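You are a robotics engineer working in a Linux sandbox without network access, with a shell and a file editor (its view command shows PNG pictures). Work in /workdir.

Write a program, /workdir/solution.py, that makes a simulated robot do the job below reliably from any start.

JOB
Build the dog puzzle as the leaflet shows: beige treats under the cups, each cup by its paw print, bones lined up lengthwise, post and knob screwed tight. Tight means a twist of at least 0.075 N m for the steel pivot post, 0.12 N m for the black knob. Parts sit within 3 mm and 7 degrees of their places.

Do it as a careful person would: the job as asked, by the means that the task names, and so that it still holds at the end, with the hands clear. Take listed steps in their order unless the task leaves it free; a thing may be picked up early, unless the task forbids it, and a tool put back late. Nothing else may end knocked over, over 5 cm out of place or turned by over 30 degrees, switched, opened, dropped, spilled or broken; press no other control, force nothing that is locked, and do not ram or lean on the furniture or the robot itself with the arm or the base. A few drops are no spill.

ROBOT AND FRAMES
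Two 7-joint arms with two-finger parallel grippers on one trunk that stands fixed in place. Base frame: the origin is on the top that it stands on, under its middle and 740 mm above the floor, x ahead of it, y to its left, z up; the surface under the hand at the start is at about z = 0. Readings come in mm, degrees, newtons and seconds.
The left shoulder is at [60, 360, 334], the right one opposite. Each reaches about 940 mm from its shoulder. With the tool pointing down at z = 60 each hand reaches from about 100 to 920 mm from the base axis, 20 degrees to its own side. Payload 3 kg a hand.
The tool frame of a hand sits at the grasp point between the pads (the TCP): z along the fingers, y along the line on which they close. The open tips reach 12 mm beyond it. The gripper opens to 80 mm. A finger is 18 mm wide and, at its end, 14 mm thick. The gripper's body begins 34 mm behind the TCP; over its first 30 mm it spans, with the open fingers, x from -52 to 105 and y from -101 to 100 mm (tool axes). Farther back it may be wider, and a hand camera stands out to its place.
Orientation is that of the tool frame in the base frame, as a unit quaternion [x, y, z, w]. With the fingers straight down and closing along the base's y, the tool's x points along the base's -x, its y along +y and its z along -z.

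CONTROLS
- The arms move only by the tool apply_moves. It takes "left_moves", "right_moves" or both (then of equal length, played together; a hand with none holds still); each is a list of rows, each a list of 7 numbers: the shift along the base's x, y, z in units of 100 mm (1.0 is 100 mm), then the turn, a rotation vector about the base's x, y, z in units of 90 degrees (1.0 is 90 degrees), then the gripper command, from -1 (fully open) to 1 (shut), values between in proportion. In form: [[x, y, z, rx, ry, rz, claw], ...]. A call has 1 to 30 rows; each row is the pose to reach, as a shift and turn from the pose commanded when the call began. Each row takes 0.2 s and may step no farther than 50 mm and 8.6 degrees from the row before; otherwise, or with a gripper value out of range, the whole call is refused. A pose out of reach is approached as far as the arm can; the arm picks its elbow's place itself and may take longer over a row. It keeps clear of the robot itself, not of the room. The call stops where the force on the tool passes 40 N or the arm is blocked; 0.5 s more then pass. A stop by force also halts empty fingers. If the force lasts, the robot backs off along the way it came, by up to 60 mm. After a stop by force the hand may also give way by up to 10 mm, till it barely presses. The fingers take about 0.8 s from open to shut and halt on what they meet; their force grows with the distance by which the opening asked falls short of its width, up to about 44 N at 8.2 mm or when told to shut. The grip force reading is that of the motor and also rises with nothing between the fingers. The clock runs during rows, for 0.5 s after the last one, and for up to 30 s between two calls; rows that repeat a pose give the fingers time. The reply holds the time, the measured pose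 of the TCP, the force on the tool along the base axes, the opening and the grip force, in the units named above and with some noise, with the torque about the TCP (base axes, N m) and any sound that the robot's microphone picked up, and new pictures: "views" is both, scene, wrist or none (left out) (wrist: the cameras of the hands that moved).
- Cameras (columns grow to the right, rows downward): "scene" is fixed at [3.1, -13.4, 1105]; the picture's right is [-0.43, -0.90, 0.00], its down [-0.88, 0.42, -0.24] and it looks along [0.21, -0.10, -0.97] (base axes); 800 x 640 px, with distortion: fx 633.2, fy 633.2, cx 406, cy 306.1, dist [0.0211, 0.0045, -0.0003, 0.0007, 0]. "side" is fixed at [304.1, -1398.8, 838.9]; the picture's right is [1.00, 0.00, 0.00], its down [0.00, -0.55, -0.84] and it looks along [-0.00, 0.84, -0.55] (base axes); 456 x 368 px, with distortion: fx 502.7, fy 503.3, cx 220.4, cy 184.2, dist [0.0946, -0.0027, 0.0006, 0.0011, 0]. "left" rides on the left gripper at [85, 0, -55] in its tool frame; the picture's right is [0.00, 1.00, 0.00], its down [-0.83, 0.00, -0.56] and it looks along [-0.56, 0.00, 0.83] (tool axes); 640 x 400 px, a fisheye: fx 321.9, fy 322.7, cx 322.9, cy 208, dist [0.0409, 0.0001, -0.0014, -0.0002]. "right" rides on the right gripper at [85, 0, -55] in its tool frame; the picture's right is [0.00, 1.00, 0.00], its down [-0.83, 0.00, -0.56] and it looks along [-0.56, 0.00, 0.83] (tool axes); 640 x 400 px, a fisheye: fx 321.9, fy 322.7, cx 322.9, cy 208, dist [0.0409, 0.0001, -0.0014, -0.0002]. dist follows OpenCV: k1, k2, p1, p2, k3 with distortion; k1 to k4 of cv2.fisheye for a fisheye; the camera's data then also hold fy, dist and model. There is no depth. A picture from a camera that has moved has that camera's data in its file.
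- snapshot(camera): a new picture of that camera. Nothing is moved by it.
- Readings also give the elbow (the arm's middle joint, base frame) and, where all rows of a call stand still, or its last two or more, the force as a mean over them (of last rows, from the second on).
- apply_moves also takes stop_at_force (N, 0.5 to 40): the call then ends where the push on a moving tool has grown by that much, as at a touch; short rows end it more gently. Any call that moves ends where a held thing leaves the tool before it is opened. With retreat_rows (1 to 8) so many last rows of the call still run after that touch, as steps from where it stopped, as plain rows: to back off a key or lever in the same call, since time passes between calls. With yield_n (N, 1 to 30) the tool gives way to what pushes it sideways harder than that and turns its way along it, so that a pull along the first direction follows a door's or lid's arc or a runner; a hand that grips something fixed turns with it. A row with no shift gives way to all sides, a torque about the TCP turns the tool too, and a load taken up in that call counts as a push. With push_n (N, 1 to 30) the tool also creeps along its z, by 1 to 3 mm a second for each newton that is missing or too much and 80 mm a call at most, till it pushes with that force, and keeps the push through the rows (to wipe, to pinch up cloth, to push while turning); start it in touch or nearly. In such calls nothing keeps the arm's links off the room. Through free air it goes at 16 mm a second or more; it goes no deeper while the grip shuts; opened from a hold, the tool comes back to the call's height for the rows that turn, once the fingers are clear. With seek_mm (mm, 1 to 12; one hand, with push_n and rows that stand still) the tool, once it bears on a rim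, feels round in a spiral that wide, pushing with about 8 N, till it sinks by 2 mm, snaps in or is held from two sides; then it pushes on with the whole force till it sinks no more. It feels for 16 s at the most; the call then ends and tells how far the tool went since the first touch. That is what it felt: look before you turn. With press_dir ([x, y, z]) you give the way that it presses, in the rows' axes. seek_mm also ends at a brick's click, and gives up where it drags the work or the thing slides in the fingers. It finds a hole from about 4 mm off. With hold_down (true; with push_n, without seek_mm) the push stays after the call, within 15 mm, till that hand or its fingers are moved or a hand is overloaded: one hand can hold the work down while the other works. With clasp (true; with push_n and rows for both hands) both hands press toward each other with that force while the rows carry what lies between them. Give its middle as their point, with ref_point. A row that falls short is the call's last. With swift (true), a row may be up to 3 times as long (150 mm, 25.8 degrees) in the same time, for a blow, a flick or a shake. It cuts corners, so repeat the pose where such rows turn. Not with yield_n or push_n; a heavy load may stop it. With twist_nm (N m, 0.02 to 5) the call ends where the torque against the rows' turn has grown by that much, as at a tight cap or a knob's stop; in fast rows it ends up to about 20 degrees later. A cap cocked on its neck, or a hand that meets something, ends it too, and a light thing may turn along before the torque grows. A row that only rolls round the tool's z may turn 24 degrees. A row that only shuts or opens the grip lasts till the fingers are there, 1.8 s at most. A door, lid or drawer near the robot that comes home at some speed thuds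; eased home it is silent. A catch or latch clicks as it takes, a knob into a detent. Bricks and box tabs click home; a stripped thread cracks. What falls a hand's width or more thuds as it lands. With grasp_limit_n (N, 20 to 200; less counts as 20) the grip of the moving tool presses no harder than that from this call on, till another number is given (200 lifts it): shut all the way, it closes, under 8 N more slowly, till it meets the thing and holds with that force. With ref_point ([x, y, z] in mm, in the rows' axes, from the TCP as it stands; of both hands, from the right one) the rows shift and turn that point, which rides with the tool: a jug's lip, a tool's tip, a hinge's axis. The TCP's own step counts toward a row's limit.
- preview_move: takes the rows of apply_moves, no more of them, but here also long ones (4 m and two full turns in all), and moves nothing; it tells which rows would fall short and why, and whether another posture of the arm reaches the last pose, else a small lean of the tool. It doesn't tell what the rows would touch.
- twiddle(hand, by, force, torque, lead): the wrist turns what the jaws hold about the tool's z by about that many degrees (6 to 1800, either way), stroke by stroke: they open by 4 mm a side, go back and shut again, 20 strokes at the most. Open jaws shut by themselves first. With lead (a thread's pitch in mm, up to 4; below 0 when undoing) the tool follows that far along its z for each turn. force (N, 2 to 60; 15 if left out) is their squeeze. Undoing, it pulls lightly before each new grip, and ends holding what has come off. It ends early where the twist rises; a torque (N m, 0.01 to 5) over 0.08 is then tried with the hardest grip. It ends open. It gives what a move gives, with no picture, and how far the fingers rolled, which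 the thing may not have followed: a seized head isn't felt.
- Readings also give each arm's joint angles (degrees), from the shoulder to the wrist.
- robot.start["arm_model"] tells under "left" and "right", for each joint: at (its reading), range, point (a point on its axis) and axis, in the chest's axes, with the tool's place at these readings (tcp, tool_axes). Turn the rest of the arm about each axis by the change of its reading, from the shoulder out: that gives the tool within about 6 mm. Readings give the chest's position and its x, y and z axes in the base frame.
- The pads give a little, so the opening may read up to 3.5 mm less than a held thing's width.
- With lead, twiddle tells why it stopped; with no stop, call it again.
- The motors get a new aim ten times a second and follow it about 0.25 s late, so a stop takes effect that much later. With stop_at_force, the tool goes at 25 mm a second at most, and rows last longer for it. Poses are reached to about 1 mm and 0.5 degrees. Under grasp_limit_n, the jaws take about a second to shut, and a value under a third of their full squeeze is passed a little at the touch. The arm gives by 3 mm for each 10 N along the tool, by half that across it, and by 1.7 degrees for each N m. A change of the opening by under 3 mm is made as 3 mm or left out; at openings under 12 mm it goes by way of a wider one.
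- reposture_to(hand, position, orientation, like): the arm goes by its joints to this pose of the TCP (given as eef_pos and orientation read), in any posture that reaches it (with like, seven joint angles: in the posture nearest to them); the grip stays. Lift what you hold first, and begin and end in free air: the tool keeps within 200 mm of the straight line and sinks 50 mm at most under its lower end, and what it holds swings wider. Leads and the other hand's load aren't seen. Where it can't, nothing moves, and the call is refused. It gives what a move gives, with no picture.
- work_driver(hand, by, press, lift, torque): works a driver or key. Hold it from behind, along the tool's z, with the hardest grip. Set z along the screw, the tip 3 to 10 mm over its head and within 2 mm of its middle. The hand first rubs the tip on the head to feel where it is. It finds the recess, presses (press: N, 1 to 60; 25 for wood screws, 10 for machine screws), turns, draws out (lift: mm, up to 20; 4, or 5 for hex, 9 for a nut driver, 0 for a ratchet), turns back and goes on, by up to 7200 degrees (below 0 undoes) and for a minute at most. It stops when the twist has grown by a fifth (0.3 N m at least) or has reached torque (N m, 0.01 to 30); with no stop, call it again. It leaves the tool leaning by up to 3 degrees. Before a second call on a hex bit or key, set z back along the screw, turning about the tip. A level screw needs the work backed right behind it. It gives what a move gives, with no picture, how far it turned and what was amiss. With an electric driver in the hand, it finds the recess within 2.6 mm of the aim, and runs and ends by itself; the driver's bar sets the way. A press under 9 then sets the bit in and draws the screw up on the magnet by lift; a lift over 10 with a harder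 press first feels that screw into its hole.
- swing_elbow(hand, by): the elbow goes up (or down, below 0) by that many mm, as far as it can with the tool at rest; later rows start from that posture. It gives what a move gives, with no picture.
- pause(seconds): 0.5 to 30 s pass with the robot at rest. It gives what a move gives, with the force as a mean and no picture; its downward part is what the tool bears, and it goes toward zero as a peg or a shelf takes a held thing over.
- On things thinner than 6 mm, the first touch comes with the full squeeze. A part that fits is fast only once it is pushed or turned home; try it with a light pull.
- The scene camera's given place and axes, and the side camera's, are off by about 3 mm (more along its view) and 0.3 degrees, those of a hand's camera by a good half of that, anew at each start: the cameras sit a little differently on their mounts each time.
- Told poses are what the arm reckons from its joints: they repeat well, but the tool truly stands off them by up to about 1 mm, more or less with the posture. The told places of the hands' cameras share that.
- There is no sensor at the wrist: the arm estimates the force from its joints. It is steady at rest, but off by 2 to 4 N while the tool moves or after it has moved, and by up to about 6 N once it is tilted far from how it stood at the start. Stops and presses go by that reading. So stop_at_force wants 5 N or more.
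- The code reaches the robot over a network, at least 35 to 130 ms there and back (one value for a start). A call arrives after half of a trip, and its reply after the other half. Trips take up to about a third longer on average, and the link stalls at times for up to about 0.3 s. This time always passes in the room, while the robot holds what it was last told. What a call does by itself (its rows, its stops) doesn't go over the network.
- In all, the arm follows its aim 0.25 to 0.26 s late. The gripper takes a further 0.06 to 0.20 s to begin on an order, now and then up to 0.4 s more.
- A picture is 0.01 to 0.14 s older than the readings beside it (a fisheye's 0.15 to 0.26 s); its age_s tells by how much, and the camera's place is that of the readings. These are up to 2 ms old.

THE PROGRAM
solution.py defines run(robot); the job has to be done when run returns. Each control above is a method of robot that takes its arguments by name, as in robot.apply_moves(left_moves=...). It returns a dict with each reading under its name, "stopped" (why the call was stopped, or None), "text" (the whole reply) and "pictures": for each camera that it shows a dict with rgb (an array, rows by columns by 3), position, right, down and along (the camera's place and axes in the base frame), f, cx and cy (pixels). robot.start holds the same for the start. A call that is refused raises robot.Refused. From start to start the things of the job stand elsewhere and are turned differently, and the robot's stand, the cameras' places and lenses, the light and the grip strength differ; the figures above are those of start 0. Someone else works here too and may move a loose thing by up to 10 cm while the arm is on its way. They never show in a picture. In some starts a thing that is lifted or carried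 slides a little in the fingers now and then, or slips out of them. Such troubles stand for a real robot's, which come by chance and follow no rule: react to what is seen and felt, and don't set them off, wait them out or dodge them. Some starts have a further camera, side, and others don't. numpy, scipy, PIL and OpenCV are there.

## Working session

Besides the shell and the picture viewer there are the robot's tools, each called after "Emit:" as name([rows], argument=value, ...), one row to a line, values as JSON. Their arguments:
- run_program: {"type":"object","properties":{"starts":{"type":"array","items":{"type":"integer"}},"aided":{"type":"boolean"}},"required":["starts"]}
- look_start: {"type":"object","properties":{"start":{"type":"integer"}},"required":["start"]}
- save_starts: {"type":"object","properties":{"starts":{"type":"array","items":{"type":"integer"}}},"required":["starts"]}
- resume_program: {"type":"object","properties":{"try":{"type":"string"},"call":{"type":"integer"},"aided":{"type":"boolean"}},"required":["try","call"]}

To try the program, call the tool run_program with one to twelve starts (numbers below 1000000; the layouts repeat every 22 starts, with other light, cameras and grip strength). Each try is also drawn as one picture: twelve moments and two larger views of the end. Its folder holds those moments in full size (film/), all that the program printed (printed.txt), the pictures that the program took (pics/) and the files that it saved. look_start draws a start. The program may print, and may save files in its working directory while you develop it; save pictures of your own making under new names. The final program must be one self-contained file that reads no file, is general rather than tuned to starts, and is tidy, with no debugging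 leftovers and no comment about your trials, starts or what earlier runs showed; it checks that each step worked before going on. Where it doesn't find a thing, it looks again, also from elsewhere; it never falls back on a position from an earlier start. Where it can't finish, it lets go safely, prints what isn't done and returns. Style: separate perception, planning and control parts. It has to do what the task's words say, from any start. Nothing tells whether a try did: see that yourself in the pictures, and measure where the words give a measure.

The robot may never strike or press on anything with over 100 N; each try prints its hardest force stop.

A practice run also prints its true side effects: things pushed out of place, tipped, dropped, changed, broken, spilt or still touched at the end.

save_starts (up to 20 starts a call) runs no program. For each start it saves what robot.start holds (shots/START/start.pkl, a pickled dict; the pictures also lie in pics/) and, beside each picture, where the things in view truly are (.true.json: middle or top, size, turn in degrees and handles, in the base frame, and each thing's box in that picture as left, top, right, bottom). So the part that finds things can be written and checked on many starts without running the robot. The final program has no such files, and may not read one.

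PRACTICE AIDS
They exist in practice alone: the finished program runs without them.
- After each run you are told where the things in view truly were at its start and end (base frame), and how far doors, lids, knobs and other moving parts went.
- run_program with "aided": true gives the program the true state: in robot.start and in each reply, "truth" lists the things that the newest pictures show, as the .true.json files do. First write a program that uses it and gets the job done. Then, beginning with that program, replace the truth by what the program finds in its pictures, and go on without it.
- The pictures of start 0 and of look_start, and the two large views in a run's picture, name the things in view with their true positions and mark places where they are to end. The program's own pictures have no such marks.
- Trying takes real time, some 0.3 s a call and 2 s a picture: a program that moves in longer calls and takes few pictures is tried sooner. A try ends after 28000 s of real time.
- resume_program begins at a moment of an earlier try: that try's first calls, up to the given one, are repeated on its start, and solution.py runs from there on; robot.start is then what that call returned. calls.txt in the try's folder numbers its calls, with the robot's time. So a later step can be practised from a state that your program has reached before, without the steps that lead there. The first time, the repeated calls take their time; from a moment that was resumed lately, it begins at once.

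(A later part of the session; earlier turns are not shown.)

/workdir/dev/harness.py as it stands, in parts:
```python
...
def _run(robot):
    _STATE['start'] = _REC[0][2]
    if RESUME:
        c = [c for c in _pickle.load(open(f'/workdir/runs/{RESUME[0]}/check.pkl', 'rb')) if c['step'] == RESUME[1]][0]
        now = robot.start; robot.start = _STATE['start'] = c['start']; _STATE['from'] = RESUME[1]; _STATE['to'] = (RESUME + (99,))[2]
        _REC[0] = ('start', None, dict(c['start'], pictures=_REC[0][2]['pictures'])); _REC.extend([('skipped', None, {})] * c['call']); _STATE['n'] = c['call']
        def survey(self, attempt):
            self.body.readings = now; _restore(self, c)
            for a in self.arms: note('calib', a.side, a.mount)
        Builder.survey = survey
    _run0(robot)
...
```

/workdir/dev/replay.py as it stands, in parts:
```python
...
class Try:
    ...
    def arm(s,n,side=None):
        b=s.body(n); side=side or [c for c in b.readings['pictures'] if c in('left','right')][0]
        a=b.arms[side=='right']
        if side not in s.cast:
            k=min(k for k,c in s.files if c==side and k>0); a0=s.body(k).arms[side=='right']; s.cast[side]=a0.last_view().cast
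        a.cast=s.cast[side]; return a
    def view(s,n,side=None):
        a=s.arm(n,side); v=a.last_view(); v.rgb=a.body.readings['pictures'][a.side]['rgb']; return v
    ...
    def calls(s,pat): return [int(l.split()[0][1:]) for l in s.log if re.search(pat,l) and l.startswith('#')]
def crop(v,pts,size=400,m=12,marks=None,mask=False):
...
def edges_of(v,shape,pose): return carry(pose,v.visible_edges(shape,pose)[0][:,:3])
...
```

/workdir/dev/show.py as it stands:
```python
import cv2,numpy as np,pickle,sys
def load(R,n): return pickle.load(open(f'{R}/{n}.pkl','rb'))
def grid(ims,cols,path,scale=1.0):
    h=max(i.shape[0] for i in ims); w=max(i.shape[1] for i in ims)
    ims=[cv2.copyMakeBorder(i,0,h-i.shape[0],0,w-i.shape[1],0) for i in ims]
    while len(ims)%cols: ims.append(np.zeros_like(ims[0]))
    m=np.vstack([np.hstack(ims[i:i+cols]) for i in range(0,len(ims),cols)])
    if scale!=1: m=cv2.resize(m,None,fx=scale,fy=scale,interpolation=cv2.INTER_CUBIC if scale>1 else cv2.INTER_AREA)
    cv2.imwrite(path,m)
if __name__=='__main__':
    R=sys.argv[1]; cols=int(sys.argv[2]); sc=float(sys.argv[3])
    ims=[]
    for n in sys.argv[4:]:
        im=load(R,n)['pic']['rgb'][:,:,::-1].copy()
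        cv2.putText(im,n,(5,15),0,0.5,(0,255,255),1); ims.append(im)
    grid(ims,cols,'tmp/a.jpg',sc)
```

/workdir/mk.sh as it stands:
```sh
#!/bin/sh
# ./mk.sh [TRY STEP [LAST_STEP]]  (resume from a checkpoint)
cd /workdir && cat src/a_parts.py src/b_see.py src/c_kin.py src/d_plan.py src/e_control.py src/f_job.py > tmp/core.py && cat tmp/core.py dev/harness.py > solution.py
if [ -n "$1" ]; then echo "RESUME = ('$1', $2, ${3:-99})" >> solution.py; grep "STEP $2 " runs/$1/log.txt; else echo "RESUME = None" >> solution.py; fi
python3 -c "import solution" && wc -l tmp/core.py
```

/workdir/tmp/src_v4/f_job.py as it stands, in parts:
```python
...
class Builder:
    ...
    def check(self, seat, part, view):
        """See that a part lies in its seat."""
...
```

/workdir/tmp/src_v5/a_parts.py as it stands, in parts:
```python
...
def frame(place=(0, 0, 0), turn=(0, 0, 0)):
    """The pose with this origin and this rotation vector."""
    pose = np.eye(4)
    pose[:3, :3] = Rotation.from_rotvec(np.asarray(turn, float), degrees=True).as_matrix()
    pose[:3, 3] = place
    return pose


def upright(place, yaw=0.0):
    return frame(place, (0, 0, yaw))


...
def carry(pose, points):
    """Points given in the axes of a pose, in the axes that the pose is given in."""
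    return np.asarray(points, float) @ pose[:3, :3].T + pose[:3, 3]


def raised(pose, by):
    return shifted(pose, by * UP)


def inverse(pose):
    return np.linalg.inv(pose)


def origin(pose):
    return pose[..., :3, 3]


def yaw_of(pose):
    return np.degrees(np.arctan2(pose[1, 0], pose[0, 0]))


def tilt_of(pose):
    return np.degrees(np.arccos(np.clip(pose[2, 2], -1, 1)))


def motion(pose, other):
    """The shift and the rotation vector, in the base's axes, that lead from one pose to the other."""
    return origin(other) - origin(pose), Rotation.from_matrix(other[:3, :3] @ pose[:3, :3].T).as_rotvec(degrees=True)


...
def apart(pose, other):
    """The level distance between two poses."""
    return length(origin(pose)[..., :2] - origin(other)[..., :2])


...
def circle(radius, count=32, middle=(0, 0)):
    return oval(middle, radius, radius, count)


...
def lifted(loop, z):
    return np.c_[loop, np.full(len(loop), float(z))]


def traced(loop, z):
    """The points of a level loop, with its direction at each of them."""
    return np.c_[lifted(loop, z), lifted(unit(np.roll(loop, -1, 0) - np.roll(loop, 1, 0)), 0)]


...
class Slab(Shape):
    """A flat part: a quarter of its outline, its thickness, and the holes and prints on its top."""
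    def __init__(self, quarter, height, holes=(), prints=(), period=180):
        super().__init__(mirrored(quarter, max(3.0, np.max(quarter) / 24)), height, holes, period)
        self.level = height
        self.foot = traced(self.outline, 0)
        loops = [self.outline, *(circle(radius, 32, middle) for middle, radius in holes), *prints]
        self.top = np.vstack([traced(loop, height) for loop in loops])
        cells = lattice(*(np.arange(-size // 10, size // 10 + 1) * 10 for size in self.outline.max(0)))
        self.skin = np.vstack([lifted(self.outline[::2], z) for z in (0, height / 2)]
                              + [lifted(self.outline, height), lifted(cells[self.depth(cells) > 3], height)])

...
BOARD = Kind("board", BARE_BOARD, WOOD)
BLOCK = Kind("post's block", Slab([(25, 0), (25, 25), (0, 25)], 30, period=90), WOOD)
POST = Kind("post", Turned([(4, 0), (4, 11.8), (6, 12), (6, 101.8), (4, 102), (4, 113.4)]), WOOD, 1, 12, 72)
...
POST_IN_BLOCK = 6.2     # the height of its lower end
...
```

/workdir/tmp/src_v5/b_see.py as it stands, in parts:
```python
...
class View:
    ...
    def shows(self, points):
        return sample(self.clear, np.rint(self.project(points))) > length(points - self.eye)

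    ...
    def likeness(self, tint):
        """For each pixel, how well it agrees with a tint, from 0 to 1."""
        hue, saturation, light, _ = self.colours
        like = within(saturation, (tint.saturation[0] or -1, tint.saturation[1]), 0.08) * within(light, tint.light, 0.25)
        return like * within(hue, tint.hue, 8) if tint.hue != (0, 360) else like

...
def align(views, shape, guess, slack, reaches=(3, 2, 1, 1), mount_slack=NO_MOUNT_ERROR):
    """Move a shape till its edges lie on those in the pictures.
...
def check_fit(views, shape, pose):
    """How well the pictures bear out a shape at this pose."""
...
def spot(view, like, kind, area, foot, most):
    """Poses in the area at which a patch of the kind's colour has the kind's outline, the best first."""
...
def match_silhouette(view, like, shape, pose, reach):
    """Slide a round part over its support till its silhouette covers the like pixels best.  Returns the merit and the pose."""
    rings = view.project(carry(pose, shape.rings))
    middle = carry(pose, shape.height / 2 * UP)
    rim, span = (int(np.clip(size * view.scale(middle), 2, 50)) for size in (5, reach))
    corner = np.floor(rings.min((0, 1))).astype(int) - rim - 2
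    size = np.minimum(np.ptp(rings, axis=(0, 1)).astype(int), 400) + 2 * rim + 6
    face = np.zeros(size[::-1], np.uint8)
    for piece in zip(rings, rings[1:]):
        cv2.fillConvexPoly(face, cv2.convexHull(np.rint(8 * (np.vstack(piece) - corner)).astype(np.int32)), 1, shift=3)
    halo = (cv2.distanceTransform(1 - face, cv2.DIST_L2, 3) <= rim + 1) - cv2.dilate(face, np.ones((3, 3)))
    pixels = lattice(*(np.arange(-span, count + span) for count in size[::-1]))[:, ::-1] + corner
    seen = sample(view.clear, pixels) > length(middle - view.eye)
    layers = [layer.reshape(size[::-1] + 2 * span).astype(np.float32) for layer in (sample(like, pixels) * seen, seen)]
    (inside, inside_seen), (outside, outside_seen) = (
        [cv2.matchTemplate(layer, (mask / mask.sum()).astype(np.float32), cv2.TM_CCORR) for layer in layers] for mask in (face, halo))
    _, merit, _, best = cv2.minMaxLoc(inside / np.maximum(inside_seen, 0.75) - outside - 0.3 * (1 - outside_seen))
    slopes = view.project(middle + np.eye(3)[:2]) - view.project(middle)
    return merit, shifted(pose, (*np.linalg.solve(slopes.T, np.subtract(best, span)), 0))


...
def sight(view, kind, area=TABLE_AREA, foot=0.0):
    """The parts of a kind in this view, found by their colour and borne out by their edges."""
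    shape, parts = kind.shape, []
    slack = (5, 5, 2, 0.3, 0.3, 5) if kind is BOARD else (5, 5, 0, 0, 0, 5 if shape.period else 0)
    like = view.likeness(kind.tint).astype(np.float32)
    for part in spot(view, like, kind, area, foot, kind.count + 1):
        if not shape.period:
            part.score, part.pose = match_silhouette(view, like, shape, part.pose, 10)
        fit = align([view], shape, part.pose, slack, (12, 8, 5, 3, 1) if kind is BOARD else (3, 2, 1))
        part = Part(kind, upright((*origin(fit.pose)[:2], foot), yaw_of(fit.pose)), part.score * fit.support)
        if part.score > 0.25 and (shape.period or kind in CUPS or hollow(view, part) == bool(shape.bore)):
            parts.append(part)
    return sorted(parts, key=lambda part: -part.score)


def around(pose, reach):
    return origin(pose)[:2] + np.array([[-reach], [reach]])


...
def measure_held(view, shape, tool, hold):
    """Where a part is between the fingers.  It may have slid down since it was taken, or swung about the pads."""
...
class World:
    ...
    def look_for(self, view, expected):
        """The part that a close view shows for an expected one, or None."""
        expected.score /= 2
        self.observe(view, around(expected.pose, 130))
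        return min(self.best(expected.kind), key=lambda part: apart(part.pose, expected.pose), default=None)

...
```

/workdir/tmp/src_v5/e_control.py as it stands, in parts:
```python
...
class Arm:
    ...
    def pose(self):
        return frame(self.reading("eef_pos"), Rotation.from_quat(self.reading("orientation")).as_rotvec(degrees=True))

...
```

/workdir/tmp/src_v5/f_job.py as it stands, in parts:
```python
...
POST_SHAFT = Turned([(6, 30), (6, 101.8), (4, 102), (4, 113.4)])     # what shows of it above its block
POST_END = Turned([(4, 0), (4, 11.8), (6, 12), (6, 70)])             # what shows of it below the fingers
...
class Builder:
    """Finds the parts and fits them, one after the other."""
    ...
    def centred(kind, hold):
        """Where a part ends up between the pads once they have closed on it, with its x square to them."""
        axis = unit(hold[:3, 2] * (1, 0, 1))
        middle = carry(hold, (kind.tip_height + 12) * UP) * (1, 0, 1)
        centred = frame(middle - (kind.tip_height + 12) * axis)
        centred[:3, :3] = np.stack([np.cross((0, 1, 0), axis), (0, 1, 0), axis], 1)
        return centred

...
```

View /workdir/tmp/a.jpg

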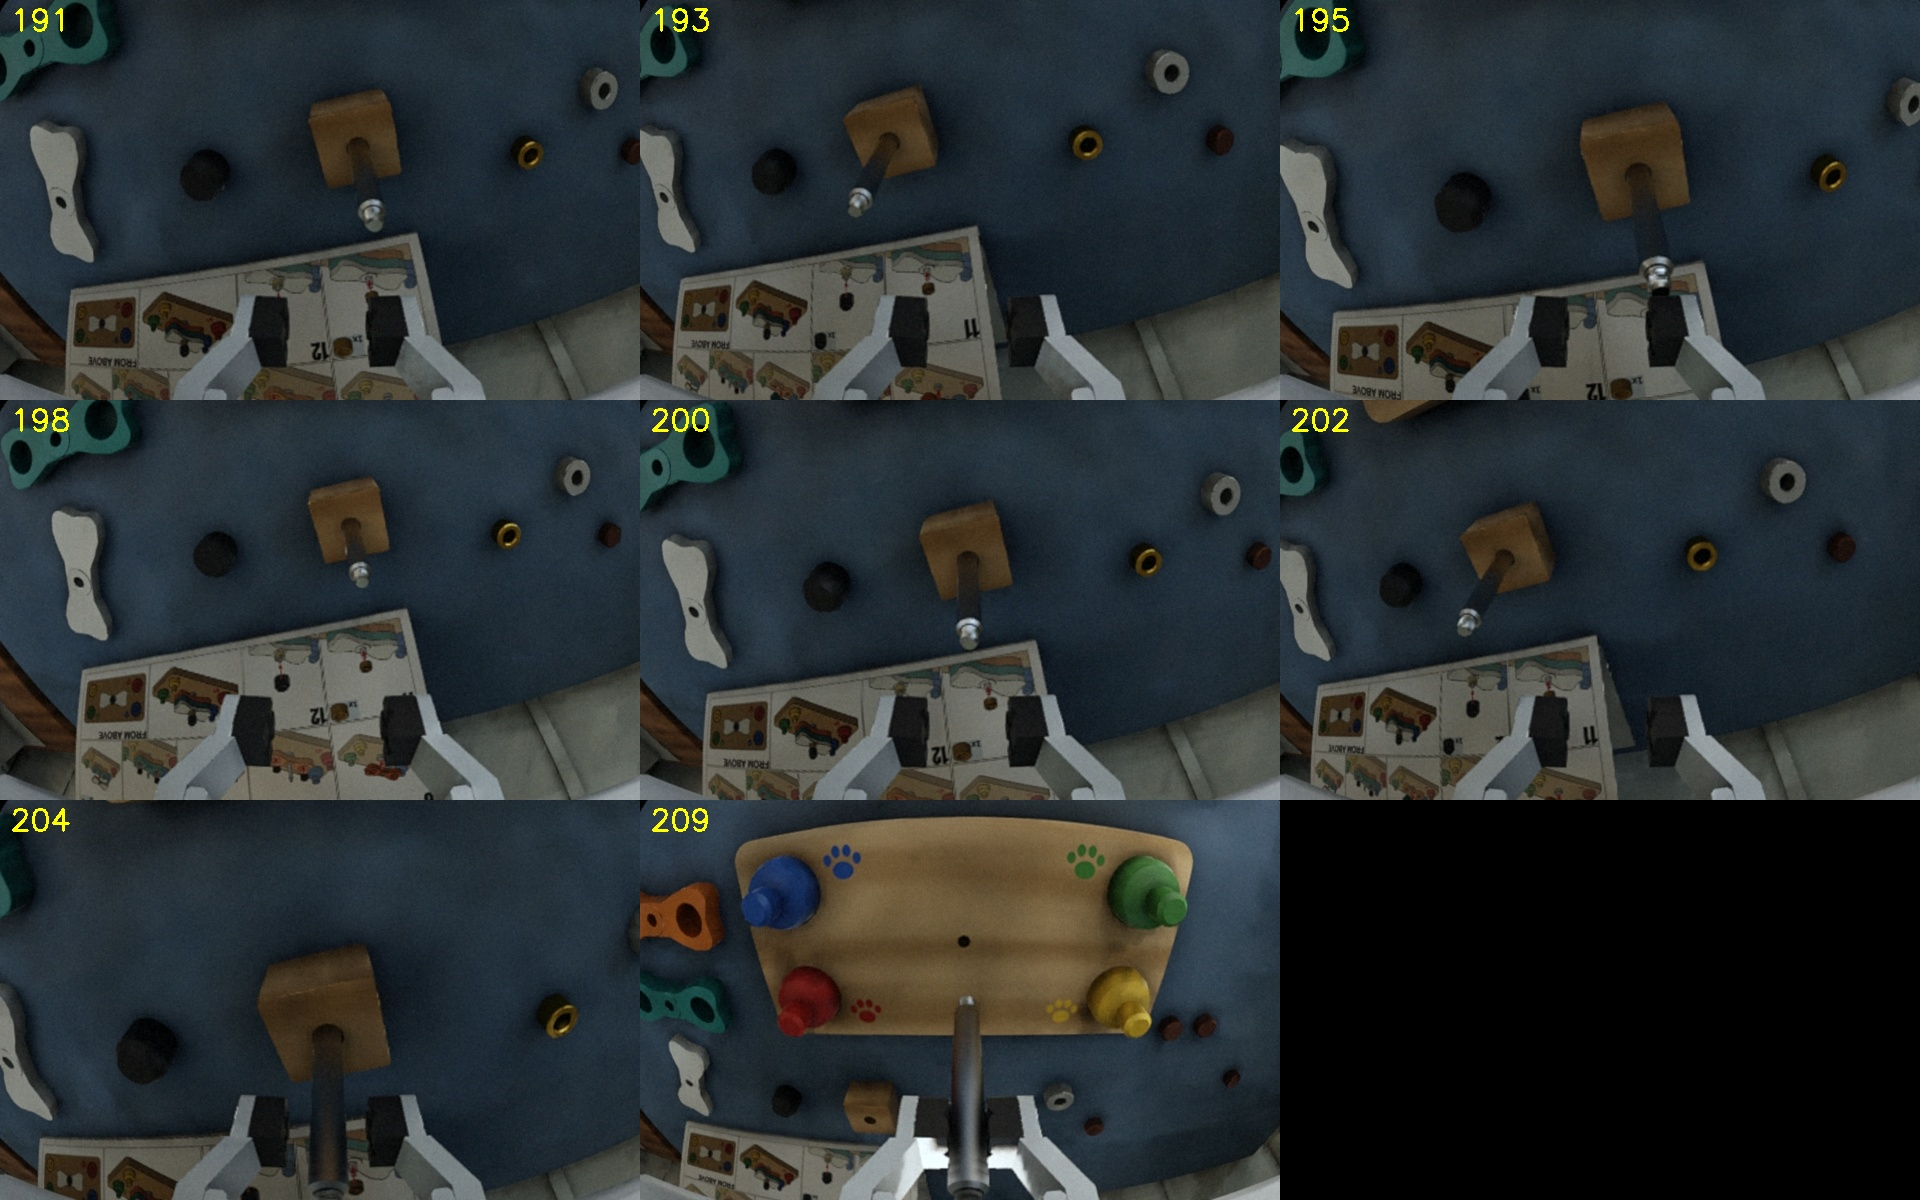

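```bash
cd /workdir && cat > tmp/q.py <<'E'
import sys; sys.path.insert(0,'dev')
from replay import *
ims=[]
for R in ('029_start4','029_start12','029_start9','029_start19'):
  T=Try(R)
  ck=[c for c in pickle.load(open(T.R+'/check.pkl','rb')) if c['step']==8][0]
  print(R,[(p[1]['pose'][:2,3].round(1),round(p[1]['score'],2)) for p in ck['world']['loose'] if 'block' in p[1]['kind'][1]])
  for n in T.calls(r'seen \[[^\]]* 6.2\]'):
    v=T.view(n)
    like=v.likeness(BLOCK.tint).astype(np.float32)
    area=around(v.pose@frame((0,0,100)),200)
    for part in spot(v,like,BLOCK,area,0,2):
        fit=align([v],BLOCK.shape,part.pose,(5,5,0,0,0,5),(3,2,1))
        print('  ',n,origin(part.pose),round(yaw_of(part.pose)),round(part.score,2),'->',origin(fit.pose),round(yaw_of(fit.pose)),round(fit.support,2))
        ims.append(crop(v,carry(part.pose,BLOCK.shape.skin),300,30,[edges_of(v,BLOCK.shape,part.pose),edges_of(v,BLOCK.shape,fit.pose)]))
    ims.append(cv2.cvtColor((like*255).astype(np.uint8),cv2.COLOR_GRAY2BGR)[40:340,170:470])
grid(ims,5,'tmp/a.jpg')
E
python3 tmp/q.py
```

```text
029_start4 [(array([450. ,  54.5]), np.float64(0.49))]
   191 [446.77  75.23   0.  ] 0 0.84 -> [447.5   75.34   0.  ] 1 0.25
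   191 [ 588.77 -118.77    0.  ] 50 0.59 -> [ 589.93 -120.77    0.  ] 48 0.5
   200 [446.36  73.75   0.  ] 1 0.82 -> [446.31  74.14   0.  ] -1 0.32
   200 [ 588.36 -121.25    0.  ] 49 0.61 -> [ 589.33 -121.13    0.  ] 49 0.43
029_start12 [(array([ 637.1, -486.5]), np.float64(0.27)), (array([448.7,  74.5]), np.float64(0.85))]
   182 [445.32  76.4    0.  ] 0 0.85 -> [445.84  75.83   0.  ] 1 0.35
   182 [ 596.32 -159.6     0.  ] 70 0.58 -> [ 598.79 -158.56    0.  ] 73 0.26
029_start9 [(array([ 596.8, -487.8]), np.float64(0.3)), (array([450.5,  78.7]), np.float64(0.65))]
   191 [446.95  76.72   0.  ] -3 0.83 -> [447.33  75.53   0.  ] -1 0.27
   191 [346.95 148.72   0.  ] 5 0.58 -> [346.41 146.55   0.  ] 6 0.42
029_start19 [(array([ 450.5, -325.1]), np.float64(0.77))]
   153 [ 451.96 -321.72    0.  ] -2 0.87 -> [ 450.95 -321.59    0.  ] -6 0.27
   153 [ 684.96 -516.72    0.  ] 0 0.65 -> [ 682.21 -517.8     0.  ] -1 0.41
```

View /workdir/tmp/a.jpg

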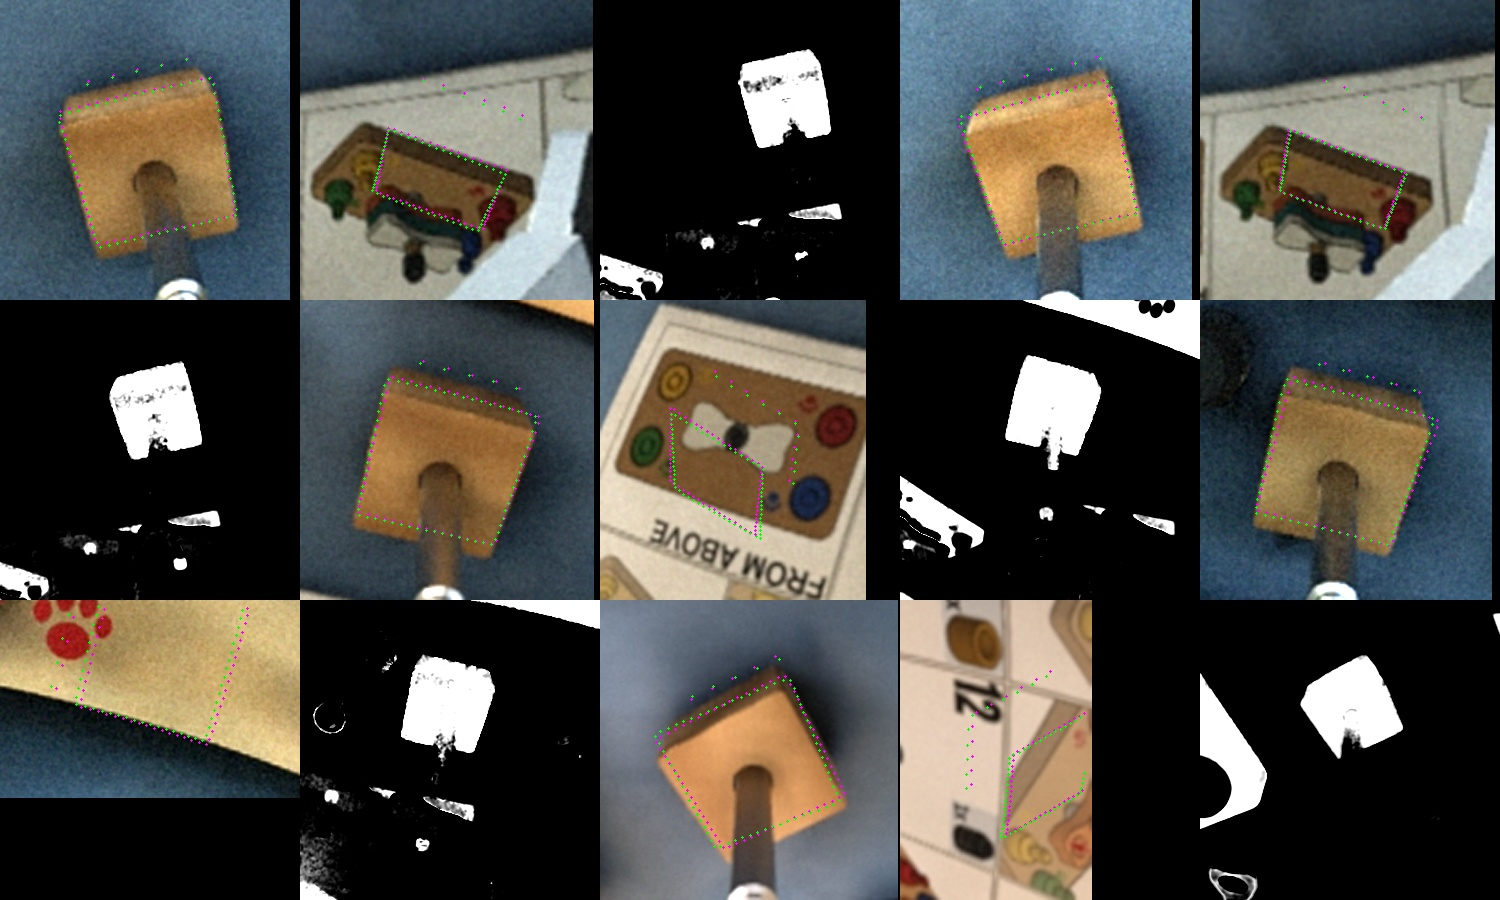

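```bash
cd /workdir && python3 - <<'E'
import re
p='src/a_parts.py'; s=open(p).read()
s=s.replace("""        self.foot = traced(self.outline, 0)
""","""        self.foot = traced(self.outline, 0)
        self.rings = np.array([lifted(self.outline, z) for z in (0, height)])
""")
open(p,'w').write(s)
p='src/b_see.py'; s=open(p).read()
s=s.replace('''    """Slide a round part over its support''','''    """Slide a small part over its support''')
s=s.replace("""        if not shape.period:
            part.score, part.pose = match_silhouette""","""        if shape.radius < 40:
            part.score, part.pose = match_silhouette""")
s=s.replace("""        expected.score /= 2
        self.observe""","""        for part in self.loose:
            part.score /= 2 if apart(part.pose, expected.pose) < 1 else 1
        self.observe""")
open(p,'w').write(s)
E
./mk.sh && cat > tmp/q.py <<'E'
import sys; sys.path.insert(0,'dev')
from replay import *
ims=[]
for R in sorted(glob.glob('runs/029*')+glob.glob('runs/023*')+glob.glob('runs/024*')):
  T=Try(os.path.basename(R))
  ns=T.calls(r'seen \[[^\]]* 6.2\]')
  if not ns: continue
  ref=[l for l in T.log if re.search(r'bottom \[[^\]]* [3-7]\.\d\]',l)]
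  ref=np.array(re.findall(r'\[([^\]]*)\]',ref[0])[0].split(),float)
  print(R,ref)
  sv=[k for k in T.files if 0<k[0]<8]
  for n,side in sv+[(n,None) for n in ns]:
    v=T.view(n,side)
    ps=sight(v,BLOCK,around(frame(ref),60))
    print('  ',n,side,[((origin(p.pose)-ref)[:2].round(1).tolist(),round(yaw_of(p.pose)),round(p.score,2)) for p in ps], round(float(v.shows(carry(frame(ref*(1,1,0)),BLOCK.shape.skin)).mean()),2))
E
python3 tmp/q.py
```

```text
1987 tmp/core.py
runs/023_start2 [ 449.9 -324.9    4. ]
   2 right [([-0.3, -0.4], -1, np.float64(0.68))] 1.0
   2 left [] 1.0
   3 right [([-1.3, -0.4], 0, np.float64(0.65))] 1.0
   3 left [([0.7, 22.0], -4, np.float64(0.26))] 1.0
   156 None [([1.2, -1.6], -2, np.float64(0.48))] 1.0
runs/023_start3 [ 449.6 -324.3    4.2]
   2 right [([2.6, -2.2], 0, np.float64(0.65)), ([-80.8, 6.7], 4, np.float64(0.28))] 1.0
   2 left [([-1.4, -3.3], 1, np.float64(0.71)), ([-83.9, 7.4], 3, np.float64(0.3))] 1.0
   3 right [([1.6, -1.1], 0, np.float64(0.69))] 1.0
   3 left [([-0.2, -3.5], 1, np.float64(0.61)), ([-90.6, 5.3], 6, np.float64(0.28))] 1.0
   153 None [([1.4, 1.3], 0, np.float64(0.49))] 1.0
runs/023_start4 [450.2  76.1   5. ]
   2 right [([-0.4, 0.2], 1, np.float64(0.58))] 1.0
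   2 left [([1.2, -2.6], 1, np.float64(0.82))] 1.0
   3 right [([-0.2, -9.0], 2, np.float64(0.28))] 1.0
   3 left [([-0.1, -3.4], -1, np.float64(0.74))] 1.0
   7 left [] 0.0
   183 None [([1.8, -1.9], -2, np.float64(0.29))] 1.0
runs/023_start5 [ 451.  -324.7    4.2]
   2 right [([0.8, -2.8], 1, np.float64(0.38))] 1.0
   2 left [([-2.8, -5.0], 0, np.float64(0.66))] 1.0
   3 right [([-1.1, -2.0], -1, np.float64(0.79))] 1.0
   3 left [] 0.88
   153 None [([-2.7, 0.8], 0, np.float64(0.42))] 1.0
runs/024_start19 [ 450.  -325.     3.7]
   2 right [([1.7, 1.0], 1, np.float64(0.62))] 1.0
   2 left [([0.7, -1.9], 0, np.float64(0.69))] 1.0
   3 right [([0.1, 0.4], 0, np.float64(0.9))] 1.0
   3 left [([1.6, 21.0], 86, np.float64(0.25))] 1.0
   161 None [([-1.0, -1.7], 0, np.float64(0.49))] 1.0
runs/024_start26 [447.3  75.7   6. ]
   2 right [([2.0, -0.2], 0, np.float64(0.6))] 1.0
   2 left [([2.5, -2.2], 2, np.float64(0.62))] 1.0
   3 right [([1.9, 1.2], 0, np.float64(0.8))] 1.0
   3 left [([1.3, -2.4], -1, np.float64(0.73))] 1.0
   7 left [] 0.0
   236 None [([3.8, -0.2], 0, np.float64(0.48))] 1.0
runs/024_start9 [450.   77.1   5.6]
   2 right [([1.1, -1.8], 0, np.float64(0.64))] 1.0
   2 left [([0.6, -3.1], 0, np.float64(0.6)), ([-95.0, -21.9], 6, np.float64(0.27))] 1.0
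   3 right [([-0.1, 0.2], 0, np.float64(0.73))] 1.0
   3 left [([-0.8, -3.6], 0, np.float64(0.86))] 1.0
   7 left [] 0.0
   191 None [([2.4, -2.3], 0, np.float64(0.5))] 1.0
runs/029_start12 [448.7  75.9   4.6]
   2 right [([-1.2, 1.8], 0, np.float64(0.63))] 1.0
   2 left [([1.6, -1.9], 1, np.float64(0.83))] 1.0
   3 right [([-1.0, -5.3], 4, np.float64(0.32))] 1.0
   3 left [([-0.6, -1.9], 0, np.float64(0.85))] 1.0
   7 left [] 0.17
   182 None [([1.9, 0.7], 0, np.float64(0.43))] 1.0
runs/029_start19 [ 450.5 -324.9    4. ]
   2 right [([1.1, -1.0], 0, np.float64(0.45))] 1.0
   2 left [([0.2, -2.5], 1, np.float64(0.81))] 1.0
   3 right [([-0.7, -0.6], 0, np.float64(0.72))] 1.0
   3 left [([-1.6, -4.3], 1, np.float64(0.66))] 1.0
   153 None [([-0.9, -1.5], 0, np.float64(0.49))] 1.0
runs/029_start4 [442.7  75.9   5.5]
   2 right [([7.1, 1.1], 1, np.float64(0.59))] 1.0
   2 left [([8.8, -1.3], 2, np.float64(0.69))] 1.0
   3 right [([7.4, -6.4], 1, np.float64(0.36))] 1.0
   3 left [([7.1, -2.5], 0, np.float64(0.78))] 1.0
   7 left [] 0.0
   191 None [([10.1, -1.5], 0, np.float64(0.39))] 1.0
   200 None [([10.6, -1.0], 0, np.float64(0.41))] 1.0
runs/029_start9 [450.4  76.3   4.5]
   2 right [([0.7, -0.8], 0, np.float64(0.63)), ([-94.9, -21.6], 6, np.float64(0.26))] 1.0
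   2 left [([-0.6, -2.2], 0, np.float64(0.85))] 1.0
   3 right [([-0.2, 2.9], -1, np.float64(0.65))] 1.0
   3 left [([-2.0, -3.2], 0, np.float64(0.9))] 1.0
   7 left [] 0.0
   191 None [([1.5, -0.9], -1, np.float64(0.44))] 1.0
```

```bash
cd /workdir && cat > tmp/q.py <<'E'
import sys; sys.path.insert(0,'dev')
from replay import *
sets=[]
for R in sorted(glob.glob('runs/029*')):
  T=Try(os.path.basename(R))
  n=T.calls(r'seen \[[^\]]* 6.2\]')[-1]; m=T.calls(r'bottom \[[^\]]* [3-7]\.\d\]')[0]
  vs=[T.view(k) for k in range(n,m+1) if (k,'right') in T.files or (k,'left') in T.files]
  sets.append((vs,upright((450,75 if '19' not in R else -325,0))))
for half in (24,25,26):
  for h in (26,28,30,32):
    S=Slab([(half,0),(half,half),(0,half)],h,period=90)
    fs=[align(vs,S,g,(3,3,0,0,0,3)) for vs,g in sets]
    print(half,h,[(origin(f.pose)[:2].round(1).tolist(),round(f.support,2)) for f in fs])
ims=[]
for vs,g in sets:
    f=align(vs,BLOCK.shape,g,(3,3,0,0,0,3))
    for v in vs: ims.append(crop(v,carry(g,BLOCK.shape.skin),400,30,[edges_of(v,BLOCK.shape,f.pose)]))
grid(ims,4,'tmp/a.jpg')
E
python3 tmp/q.py
```

```text
24 26 [([451.1, 74.3], np.float64(0.32)), ([449.3, -326.5], np.float64(0.28)), ([450.0, 76.1], np.float64(0.27)), ([449.6, 74.0], np.float64(0.24))]
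24 28 [([450.4, 74.4], np.float64(0.32)), ([449.7, -326.2], np.float64(0.27)), ([449.9, 76.1], np.float64(0.27)), ([449.7, 74.0], np.float64(0.24))]
24 30 [([449.6, 74.4], np.float64(0.33)), ([450.0, -325.4], np.float64(0.28)), ([450.1, 76.0], np.float64(0.26)), ([450.9, 74.0], np.float64(0.32))]
24 32 [([449.0, 74.4], np.float64(0.46)), ([450.5, -324.7], np.float64(0.38)), ([450.3, 75.9], np.float64(0.33)), ([450.1, 74.1], np.float64(0.45))]
25 26 [([449.7, 75.2], np.float64(0.3)), ([449.5, -325.1], np.float64(0.32)), ([450.9, 75.1], np.float64(0.28)), ([450.5, 74.9], np.float64(0.32))]
25 28 [([451.4, 75.3], np.float64(0.38)), ([449.5, -327.5], np.float64(0.3)), ([450.9, 75.0], np.float64(0.27)), ([450.6, 75.0], np.float64(0.33))]
25 30 [([450.7, 75.4], np.float64(0.4)), ([449.4, -326.7], np.float64(0.46)), ([452.3, 74.9], np.float64(0.3)), ([452.0, 75.1], np.float64(0.46))]
25 32 [([450.2, 75.5], np.float64(0.64)), ([449.6, -326.0], np.float64(0.67)), ([452.1, 74.0], np.float64(0.49)), ([451.2, 75.3], np.float64(0.65))]
26 26 [([451.3, 76.4], np.float64(0.32)), ([451.2, -326.0], np.float64(0.36)), ([451.9, 74.0], np.float64(0.33)), ([451.7, 76.0], np.float64(0.33))]
26 28 [([452.1, 76.4], np.float64(0.5)), ([448.9, -327.8], np.float64(0.38)), ([453.3, 74.0], np.float64(0.47)), ([453.0, 76.0], np.float64(0.44))]
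26 30 [([451.4, 76.4], np.float64(0.54)), ([449.8, -327.1], np.float64(0.42)), ([452.3, 74.0], np.float64(0.52)), ([451.8, 76.1], np.float64(0.49))]
26 32 [([450.8, 75.8], np.float64(0.57)), ([449.4, -326.6], np.float64(0.48)), ([451.7, 74.2], np.float64(0.52)), ([451.9, 75.7], np.float64(0.52))]
```

View /workdir/tmp/a.jpg

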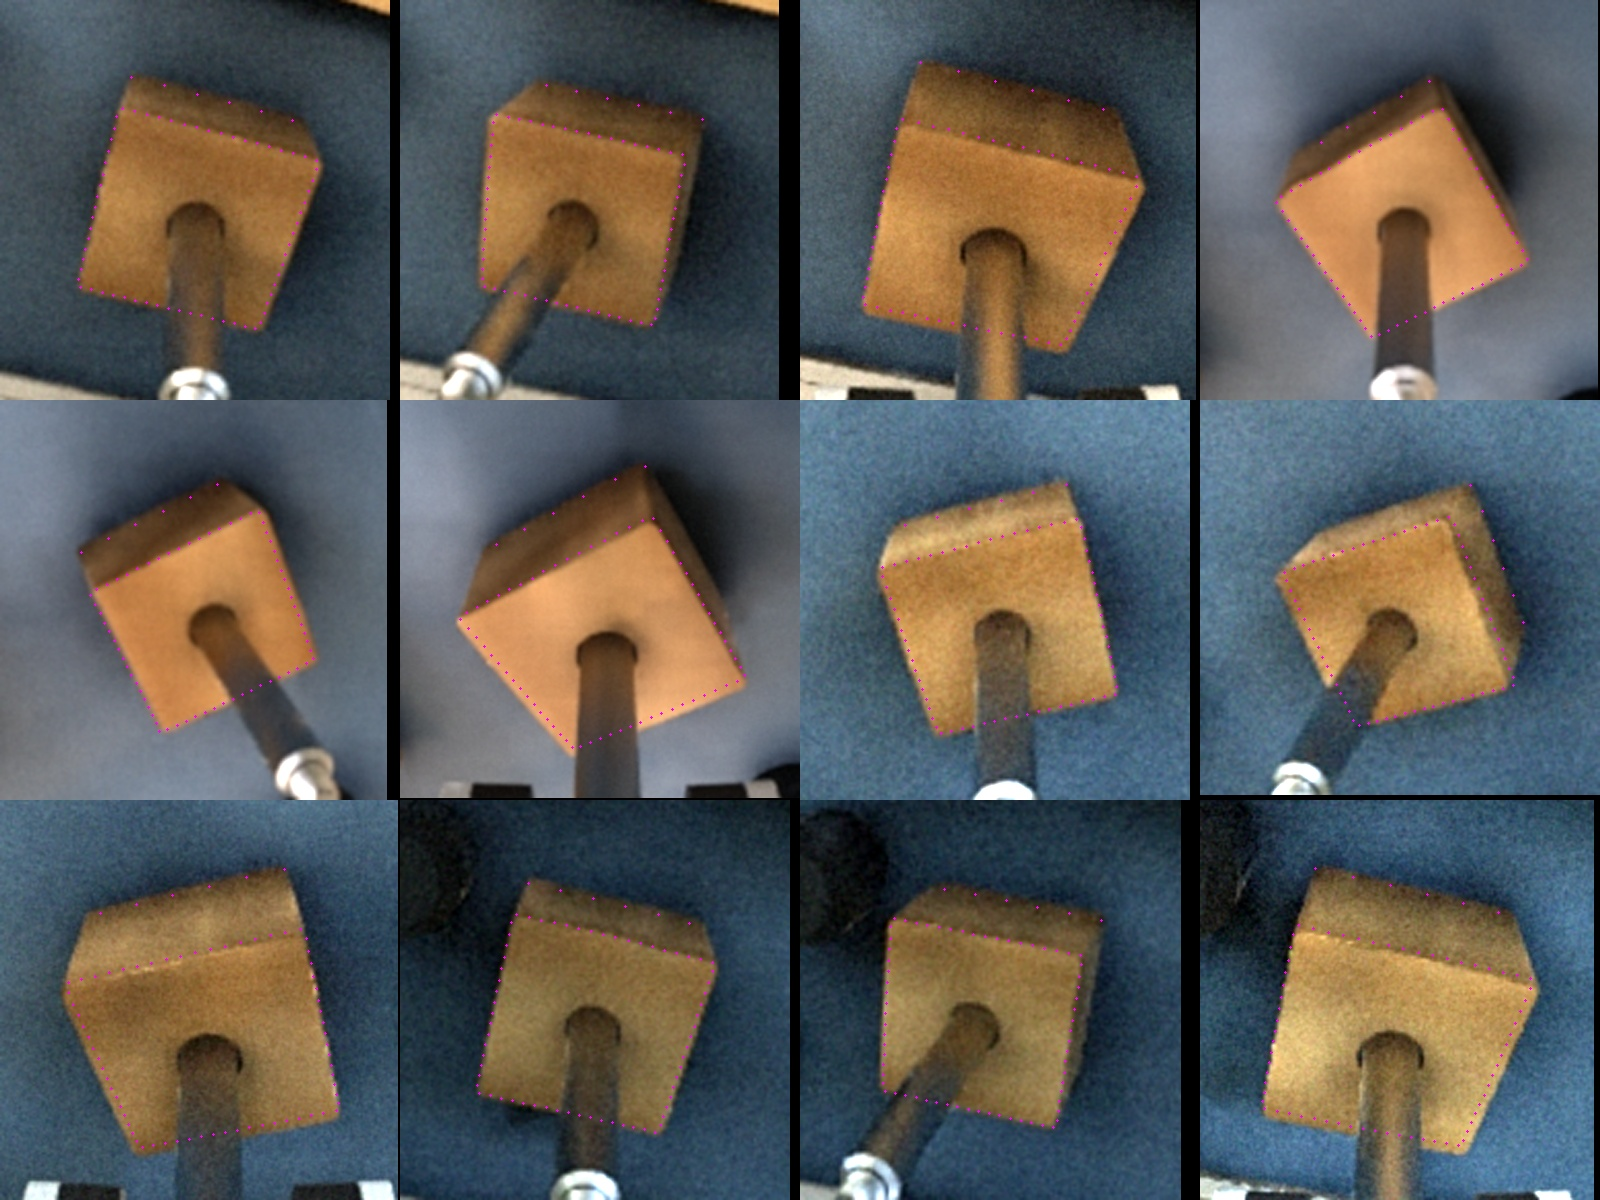

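```bash
cd /workdir && sed -i 's/for half in (24,25,26)/for half in (24.5,25)/; s/for h in (26,28,30,32)/for h in (33,34,35,36,37)/' tmp/q.py && python3 tmp/q.py | sed 's/np.float64//g'
```

```text
24.5 33 [([449.4, 75.1], (0.58)), ([449.9, -325.3], (0.52)), ([451.9, 74.9], (0.39)), ([450.7, 74.8], (0.55))]
24.5 34 [([449.1, 75.2], (0.63)), ([450.1, -325.0], (0.64)), ([451.3, 75.0], (0.51)), ([450.3, 75.0], (0.6))]
24.5 35 [([448.8, 75.5], (0.84)), ([450.2, -324.7], (0.76)), ([450.6, 75.1], (0.7)), ([449.9, 75.6], (0.73))]
24.5 36 [([448.3, 75.5], (0.79)), ([450.4, -324.3], (0.78)), ([450.3, 75.1], (0.76)), ([449.5, 75.3], (0.79))]
24.5 37 [([447.7, 75.2], (0.67)), ([450.7, -323.8], (0.69)), ([449.9, 75.3], (0.69)), ([448.9, 75.0], (0.67))]
25 33 [([449.9, 75.6], (0.83)), ([449.8, -325.7], (0.77)), ([451.6, 74.4], (0.69)), ([450.8, 75.4], (0.76))]
25 34 [([449.5, 75.7], (0.9)), ([449.9, -325.4], (0.87)), ([451.1, 74.7], (0.77)), ([450.6, 75.5], (0.88))]
25 35 [([449.0, 75.6], (0.85)), ([450.1, -325.0], (0.86)), ([450.6, 74.9], (0.78)), ([450.2, 75.4], (0.84))]
25 36 [([448.6, 75.6], (0.75)), ([450.2, -324.5], (0.72)), ([450.3, 75.1], (0.71)), ([449.6, 75.3], (0.64))]
25 37 [([448.1, 75.7], (0.55)), ([450.3, -324.1], (0.53)), ([449.9, 75.2], (0.56)), ([449.2, 75.3], (0.47))]
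```

```bash
cd /workdir && sed -i 's/Slab(\[(25, 0), (25, 25), (0, 25)\], 30, period=90)/Slab([(25, 0), (25, 25), (0, 25)], 34.5, period=90)/' src/a_parts.py && ./mk.sh && cat > tmp/q.py <<'E'
import sys; sys.path.insert(0,'dev')
from replay import *
ims=[]
for R in sorted(glob.glob('runs/029*')+glob.glob('runs/023*')+glob.glob('runs/024*')):
  T=Try(os.path.basename(R))
  ns=T.calls(r'seen \[[^\]]* 6.2\]')
  if not ns: continue
  n=ns[-1]; m=T.calls(r'bottom \[[^\]]* [3-7]\.\d\]')[0]
  ks=[k for k in range(n,m+9) if (k,'right') in T.files or (k,'left') in T.files]
  vs=[T.view(k) for k in ks]
  ref=np.array((450,75 if vs[0].eye[1]>-130 else -325,0.))
  out=[]
  for k,side in [k for k in T.files if 0<k[0]<4]+[(n,None)]:
    ps=sight(T.view(k,side),BLOCK,around(frame(ref),30))
    out+=[f'{(origin(p.pose)-ref)[:2].round(1)}{p.score:.2f}' for p in ps[:1]] or ['-']
  post=raised(ps[0].pose,POST_IN_BLOCK)
  guesses = [post @ frame(turn=(*lean, 0)) for lean in ((0, 0), *circle(2.0, 6))]
  fit = max((align(vs[:2], POST_SHAFT, guess, (1, 1, 0.5, 2, 2, 0)) for guess in guesses), key=lambda fit: fit.support)
  print(R[5:],' '.join(out)); print('    post',origin(fit.pose)-ref,round(tilt_of(fit.pose),1),carry(fit.pose,(0,0,84))-ref,round(fit.support,2),'last',round(check_fit(vs[2:3],POST_SHAFT,fit.pose).support,2))
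  a0=T.arm(ks[2]); a=T.arm(ks[3]); hold=Builder.centred(POST,inverse(a0.pose)@fit.pose)
  for S in (POST_END,POST.shape):
    f=measure_held(vs[3],S,a.pose,hold); ch=inverse(a.pose@hold)@f.pose
    print('    held',origin(ch),motion(np.eye(4),ch)[1],round(f.support,2),'tip',carry(inverse(a.pose),origin(f.pose)))
  print('   ',[l[:70] for l in T.log if l.startswith('#') and ks[3]<=int(l.split()[0][1:])<ks[3]+5 and 'lower' in l][:1], [l[:70] for l in T.log if l.startswith(f'#{ks[3]} ') and 'held' in l])
  ims.append(crop(vs[3],carry(f.pose,POST.shape.skin),400,10,[edges_of(vs[3],POST.shape,f.pose)]))
grid(ims,6,'tmp/a.jpg')
E
python3 tmp/q.py
```

```text
1987 tmp/core.py
023_start2 [-1.2  0.4]0.71 - [-0.6 -0.1]0.74 [-0.1  2.5]0.69 [-0.3 -0. ]0.64
    post [-1.    1.62  5.22] 1.4 [ 0.05 -0.11 89.19] 0.51 last 0.64
    held [ 1.23 -0.06  0.04] [ 0.08 -0.69  0.  ] 0.61 tip [-0.34 -0.06 84.48]
    held [ 1.45 -0.13 -0.92] [ 0.05 -0.39 -0.  ] 0.65 tip [-0.54 -0.13 85.44]
    ['#168 t310 lower True -0.99 [-0.1 0.2 -1.0] [0.4 2.4 1.3]'] ['#166 t306 held [1.5 -0.1 0.5] [0.2 -1.2 0.0] 0.80 0.97 12.10']
023_start3 [ 1.1 -0.6]0.65 [-2.6  1.9]0.73 [ 1.3 -0.2]0.81 [-0.3  2.6]0.66 [-0.3  0.5]0.75
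    post [-0.3   0.8   3.79] 0.7 [-1.13  0.12 87.79] 0.66 last 0.74
    held [ 1.27 -0.05  1.  ] [ 0.2  -1.09 -0.  ] 0.8 tip [-3.04 -0.05 85.9 ]
    held [ 1.24 -0.04  0.98] [ 0.19 -0.85 -0.  ] 0.79 tip [-3.01 -0.04 85.91]
    ['#165 t298 lower True -1.04 [-0.6 0.3 -1.0] [-0.5 1.2 2.5]'] ['#163 t294 held [1.2 -0.1 0.7] [0.2 -0.9 -0.0] 0.80 0.98 12.00']
023_start4 [-1.4 -1.2]0.61 [ 0.4 -0.3]0.79 [ 0.2 -0.8]0.76 [ 0.7 -0.5]0.81 [ 0.9 -0.3]0.71
    post [-0.19 -0.37  5.78] 1.4 [-0.74  1.58 89.76] 0.54 last 0.48
    held [ 1.11 -0.04  0.03] [-0.09 -0.88  0.  ] 0.82 tip [-1.79 -0.04 84.99]
    held [ 1.13 -0.08 -0.11] [-0.2  -0.29  0.  ] 0.88 tip [-1.81 -0.08 85.13]
    ['#195 t389 lower True 7.78 [-0.4 0.3 7.8] [0.0 -1.7 0.4]'] ['#193 t386 held [1.1 0.1 0.6] [-0.1 -1.0 0.0] 0.81 0.98 11.90']
023_start5 [ 0.7 -1.3]0.40 [-4.1 -0.1]0.70 [ 0.4 -1.2]0.88 [-1.2 -0.4]0.71 [-0.1  0.3]0.74
    post [ 0.43 -0.44  3.6 ] 0.7 [ 0.94  0.51 87.6 ] 0.62 last 0.48
    held [ 1.4  -0.07  1.52] [-0.2  -0.92  0.  ] 0.78 tip [-1.81 -0.07 84.98]
    held [ 1.91 -0.05  0.85] [-0.15 -1.73  0.  ] 0.84 tip [-2.31 -0.05 85.65]
    ['#165 t302 lower True 0.28 [1.1 0.4 0.3] [1.3 -0.3 0.5]'] ['#163 t298 held [1.3 -0.1 1.4] [-0.2 -1.0 0.0] 0.77 0.96 11.90']
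024_start19 [0.7 1.8]0.62 [-1.2  3. ]0.64 [0.4 0.6]0.91 [1.2 1.4]0.74 [-0.2 -0.6]0.78
    post [-0.12 -0.12  3.82] 0.2 [ 0.12  0.09 87.82] 0.66 last 0.76
    held [0.7  0.29 1.38] [-0.16 -0.21 -0.  ] 0.72 tip [-1.28  0.29 84.7 ]
    held [1.22 0.28 0.52] [-0.21 -0.93  0.  ] 0.81 tip [-1.81  0.28 85.55]
    ['#174 t308 lower True -0.37 [-0.3 0.3 -0.4] [-0.5 1.9 3.1]'] ['#171 t304 held [0.7 0.3 1.6] [-0.1 -0.2 0.0] 0.71 0.95 12.00']
024_start26 [-1.9 -2.3]0.61 [-1.3 -0.4]0.68 [-0.3 -1.4]0.83 [-1.   0.1]0.69 [-0.4  0.6]0.82
    post [-0.76  1.12  4.63] 0.8 [-1.77  0.53 88.62] 0.66 last 0.61
    held [1.09 0.64 1.21] [-0.2  -0.19 -0.  ] 0.82 tip [-1.52  0.64 84.45]
    held [1.67 0.62 0.26] [-0.3  -0.79  0.  ] 0.84 tip [-2.11  0.62 85.39]
    ['#249 t519 lower True 8.84 [0.4 0.6 8.8] [1.5 0.0 -2.0]'] ['#246 t516 held [1.6 0.7 1.8] [-0.2 -0.9 0.0] 0.82 0.91 11.90']
024_start9 [ 0.  -2.1]0.61 [-0.4  0. ]0.68 [ 0.3 -0.8]0.70 [-0.3  0.5]0.86 [ 0.5 -0.1]0.79
    post [-0.19  0.48  5.11] 0.9 [-1.48  0.67 89.1 ] 0.54 last 0.41
    held [ 0.86 -0.16  1.27] [-0.   -0.76 -0.  ] 0.76 tip [-1.63 -0.16 84.11]
    held [ 1.56 -0.14  0.15] [ 0.11 -1.16 -0.  ] 0.82 tip [-2.35 -0.14 85.22]
    ['#204 t543 lower True 0.34 [-0.3 -0.4 0.3] [-0.3 -0.7 0.9]'] ['#201 t540 held [0.6 -0.1 0.4] [-0.0 -0.5 0.0] 0.78 0.97 11.90']
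029_start12 [-3.5  0.3]0.60 [-0.5  0.3]0.80 [-2. -8.]0.32 [-1.5  0.8]0.76 [-0.9  0.5]0.82
    post [-2.53  0.6   5.41] 0.9 [-1.23  0.59 89.4 ] 0.55 last 0.69
    held [1.54 0.17 1.14] [-0.18 -1.01 -0.  ] 0.75 tip [-0.9   0.17 83.37]
    held [ 2.32  0.14 -0.06] [-0.21 -1.61 -0.  ] 0.86 tip [-1.66  0.14 84.58]
    ['#194 t415 lower True 0.06 [-0.4 -0.3 0.1] [-0.2 -2.5 0.6]'] ['#191 t409 held [1.1 0.2 1.4] [-0.2 -0.3 -0.0] 0.75 0.94 11.90']
029_start19 [0.4 0.3]0.57 [-0.3  1.9]0.73 [ 0.8 -0.2]0.80 [-0.8  1.6]0.67 [ 0.3 -0.2]0.76
    post [0.64 0.1  3.91] 0.5 [ 0.46  0.74 87.91] 0.65 last 0.82
    held [1.12 0.04 1.37] [-0.11 -0.53 -0.  ] 0.79 tip [-1.48  0.04 84.71]
    held [ 1.62 -0.02  0.6 ] [-0.22 -1.24  0.  ] 0.87 tip [-1.99 -0.02 85.47]
    ['#165 t334 lower False -0.06 [0.5 0.0 -0.1] [0.3 3.8 6.2]'] ['#162 t328 held [1.1 -0.0 1.5] [-0.1 -0.5 0.0] 0.79 0.98 12.00']
029_start4 [-1.3 -0.6]0.62 [0.5 0.7]0.67 [ 0.4 -8.4]0.35 [0.4 0.3]0.75 [ 0.7 -0.2]0.70
    post [0.42 0.14 4.4 ] 0.3 [ 0.04  0.04 88.4 ] 0.58 last 0.58
    held [1.22 0.18 1.29] [-0.06 -1.65  0.  ] 0.81 tip [-6.72  0.18 84.59]
    held [1.42 0.23 1.01] [ 0.1  -1.82 -0.  ] 0.86 tip [-6.93  0.23 84.87]
    ['#212 t480 lower True 5.66 [0.3 0.1 5.7] [0.7 -0.4 1.7]'] ['#209 t475 held [10.3 0.1 -1.3] [-0.0 -5.5 -0.0] 0.86 1.00 11.90']
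029_start9 [ 0.1 -1.5]0.63 [-1.1  0.1]0.83 [1. 1.]0.70 [-1.1  0.1]0.85 [0.3 0.3]0.83
    post [-0.08  0.84  4.59] 1.0 [-1.43  1.25 88.57] 0.57 last 0.41
    held [ 1.04 -0.46  0.82] [ 0.01 -1.21 -0.  ] 0.78 tip [-2.29 -0.46 84.48]
    held [ 1.13 -0.47  0.67] [ 0.   -1.22 -0.  ] 0.84 tip [-2.39 -0.47 84.62]
    ['#203 t443 lower True -0.60 [-0.3 -0.2 -0.6] [-1.2 -1.5 1.8]'] ['#200 t437 held [0.8 -0.5 0.7] [-0.0 -1.0 0.0] 0.75 0.94 11.90']
```

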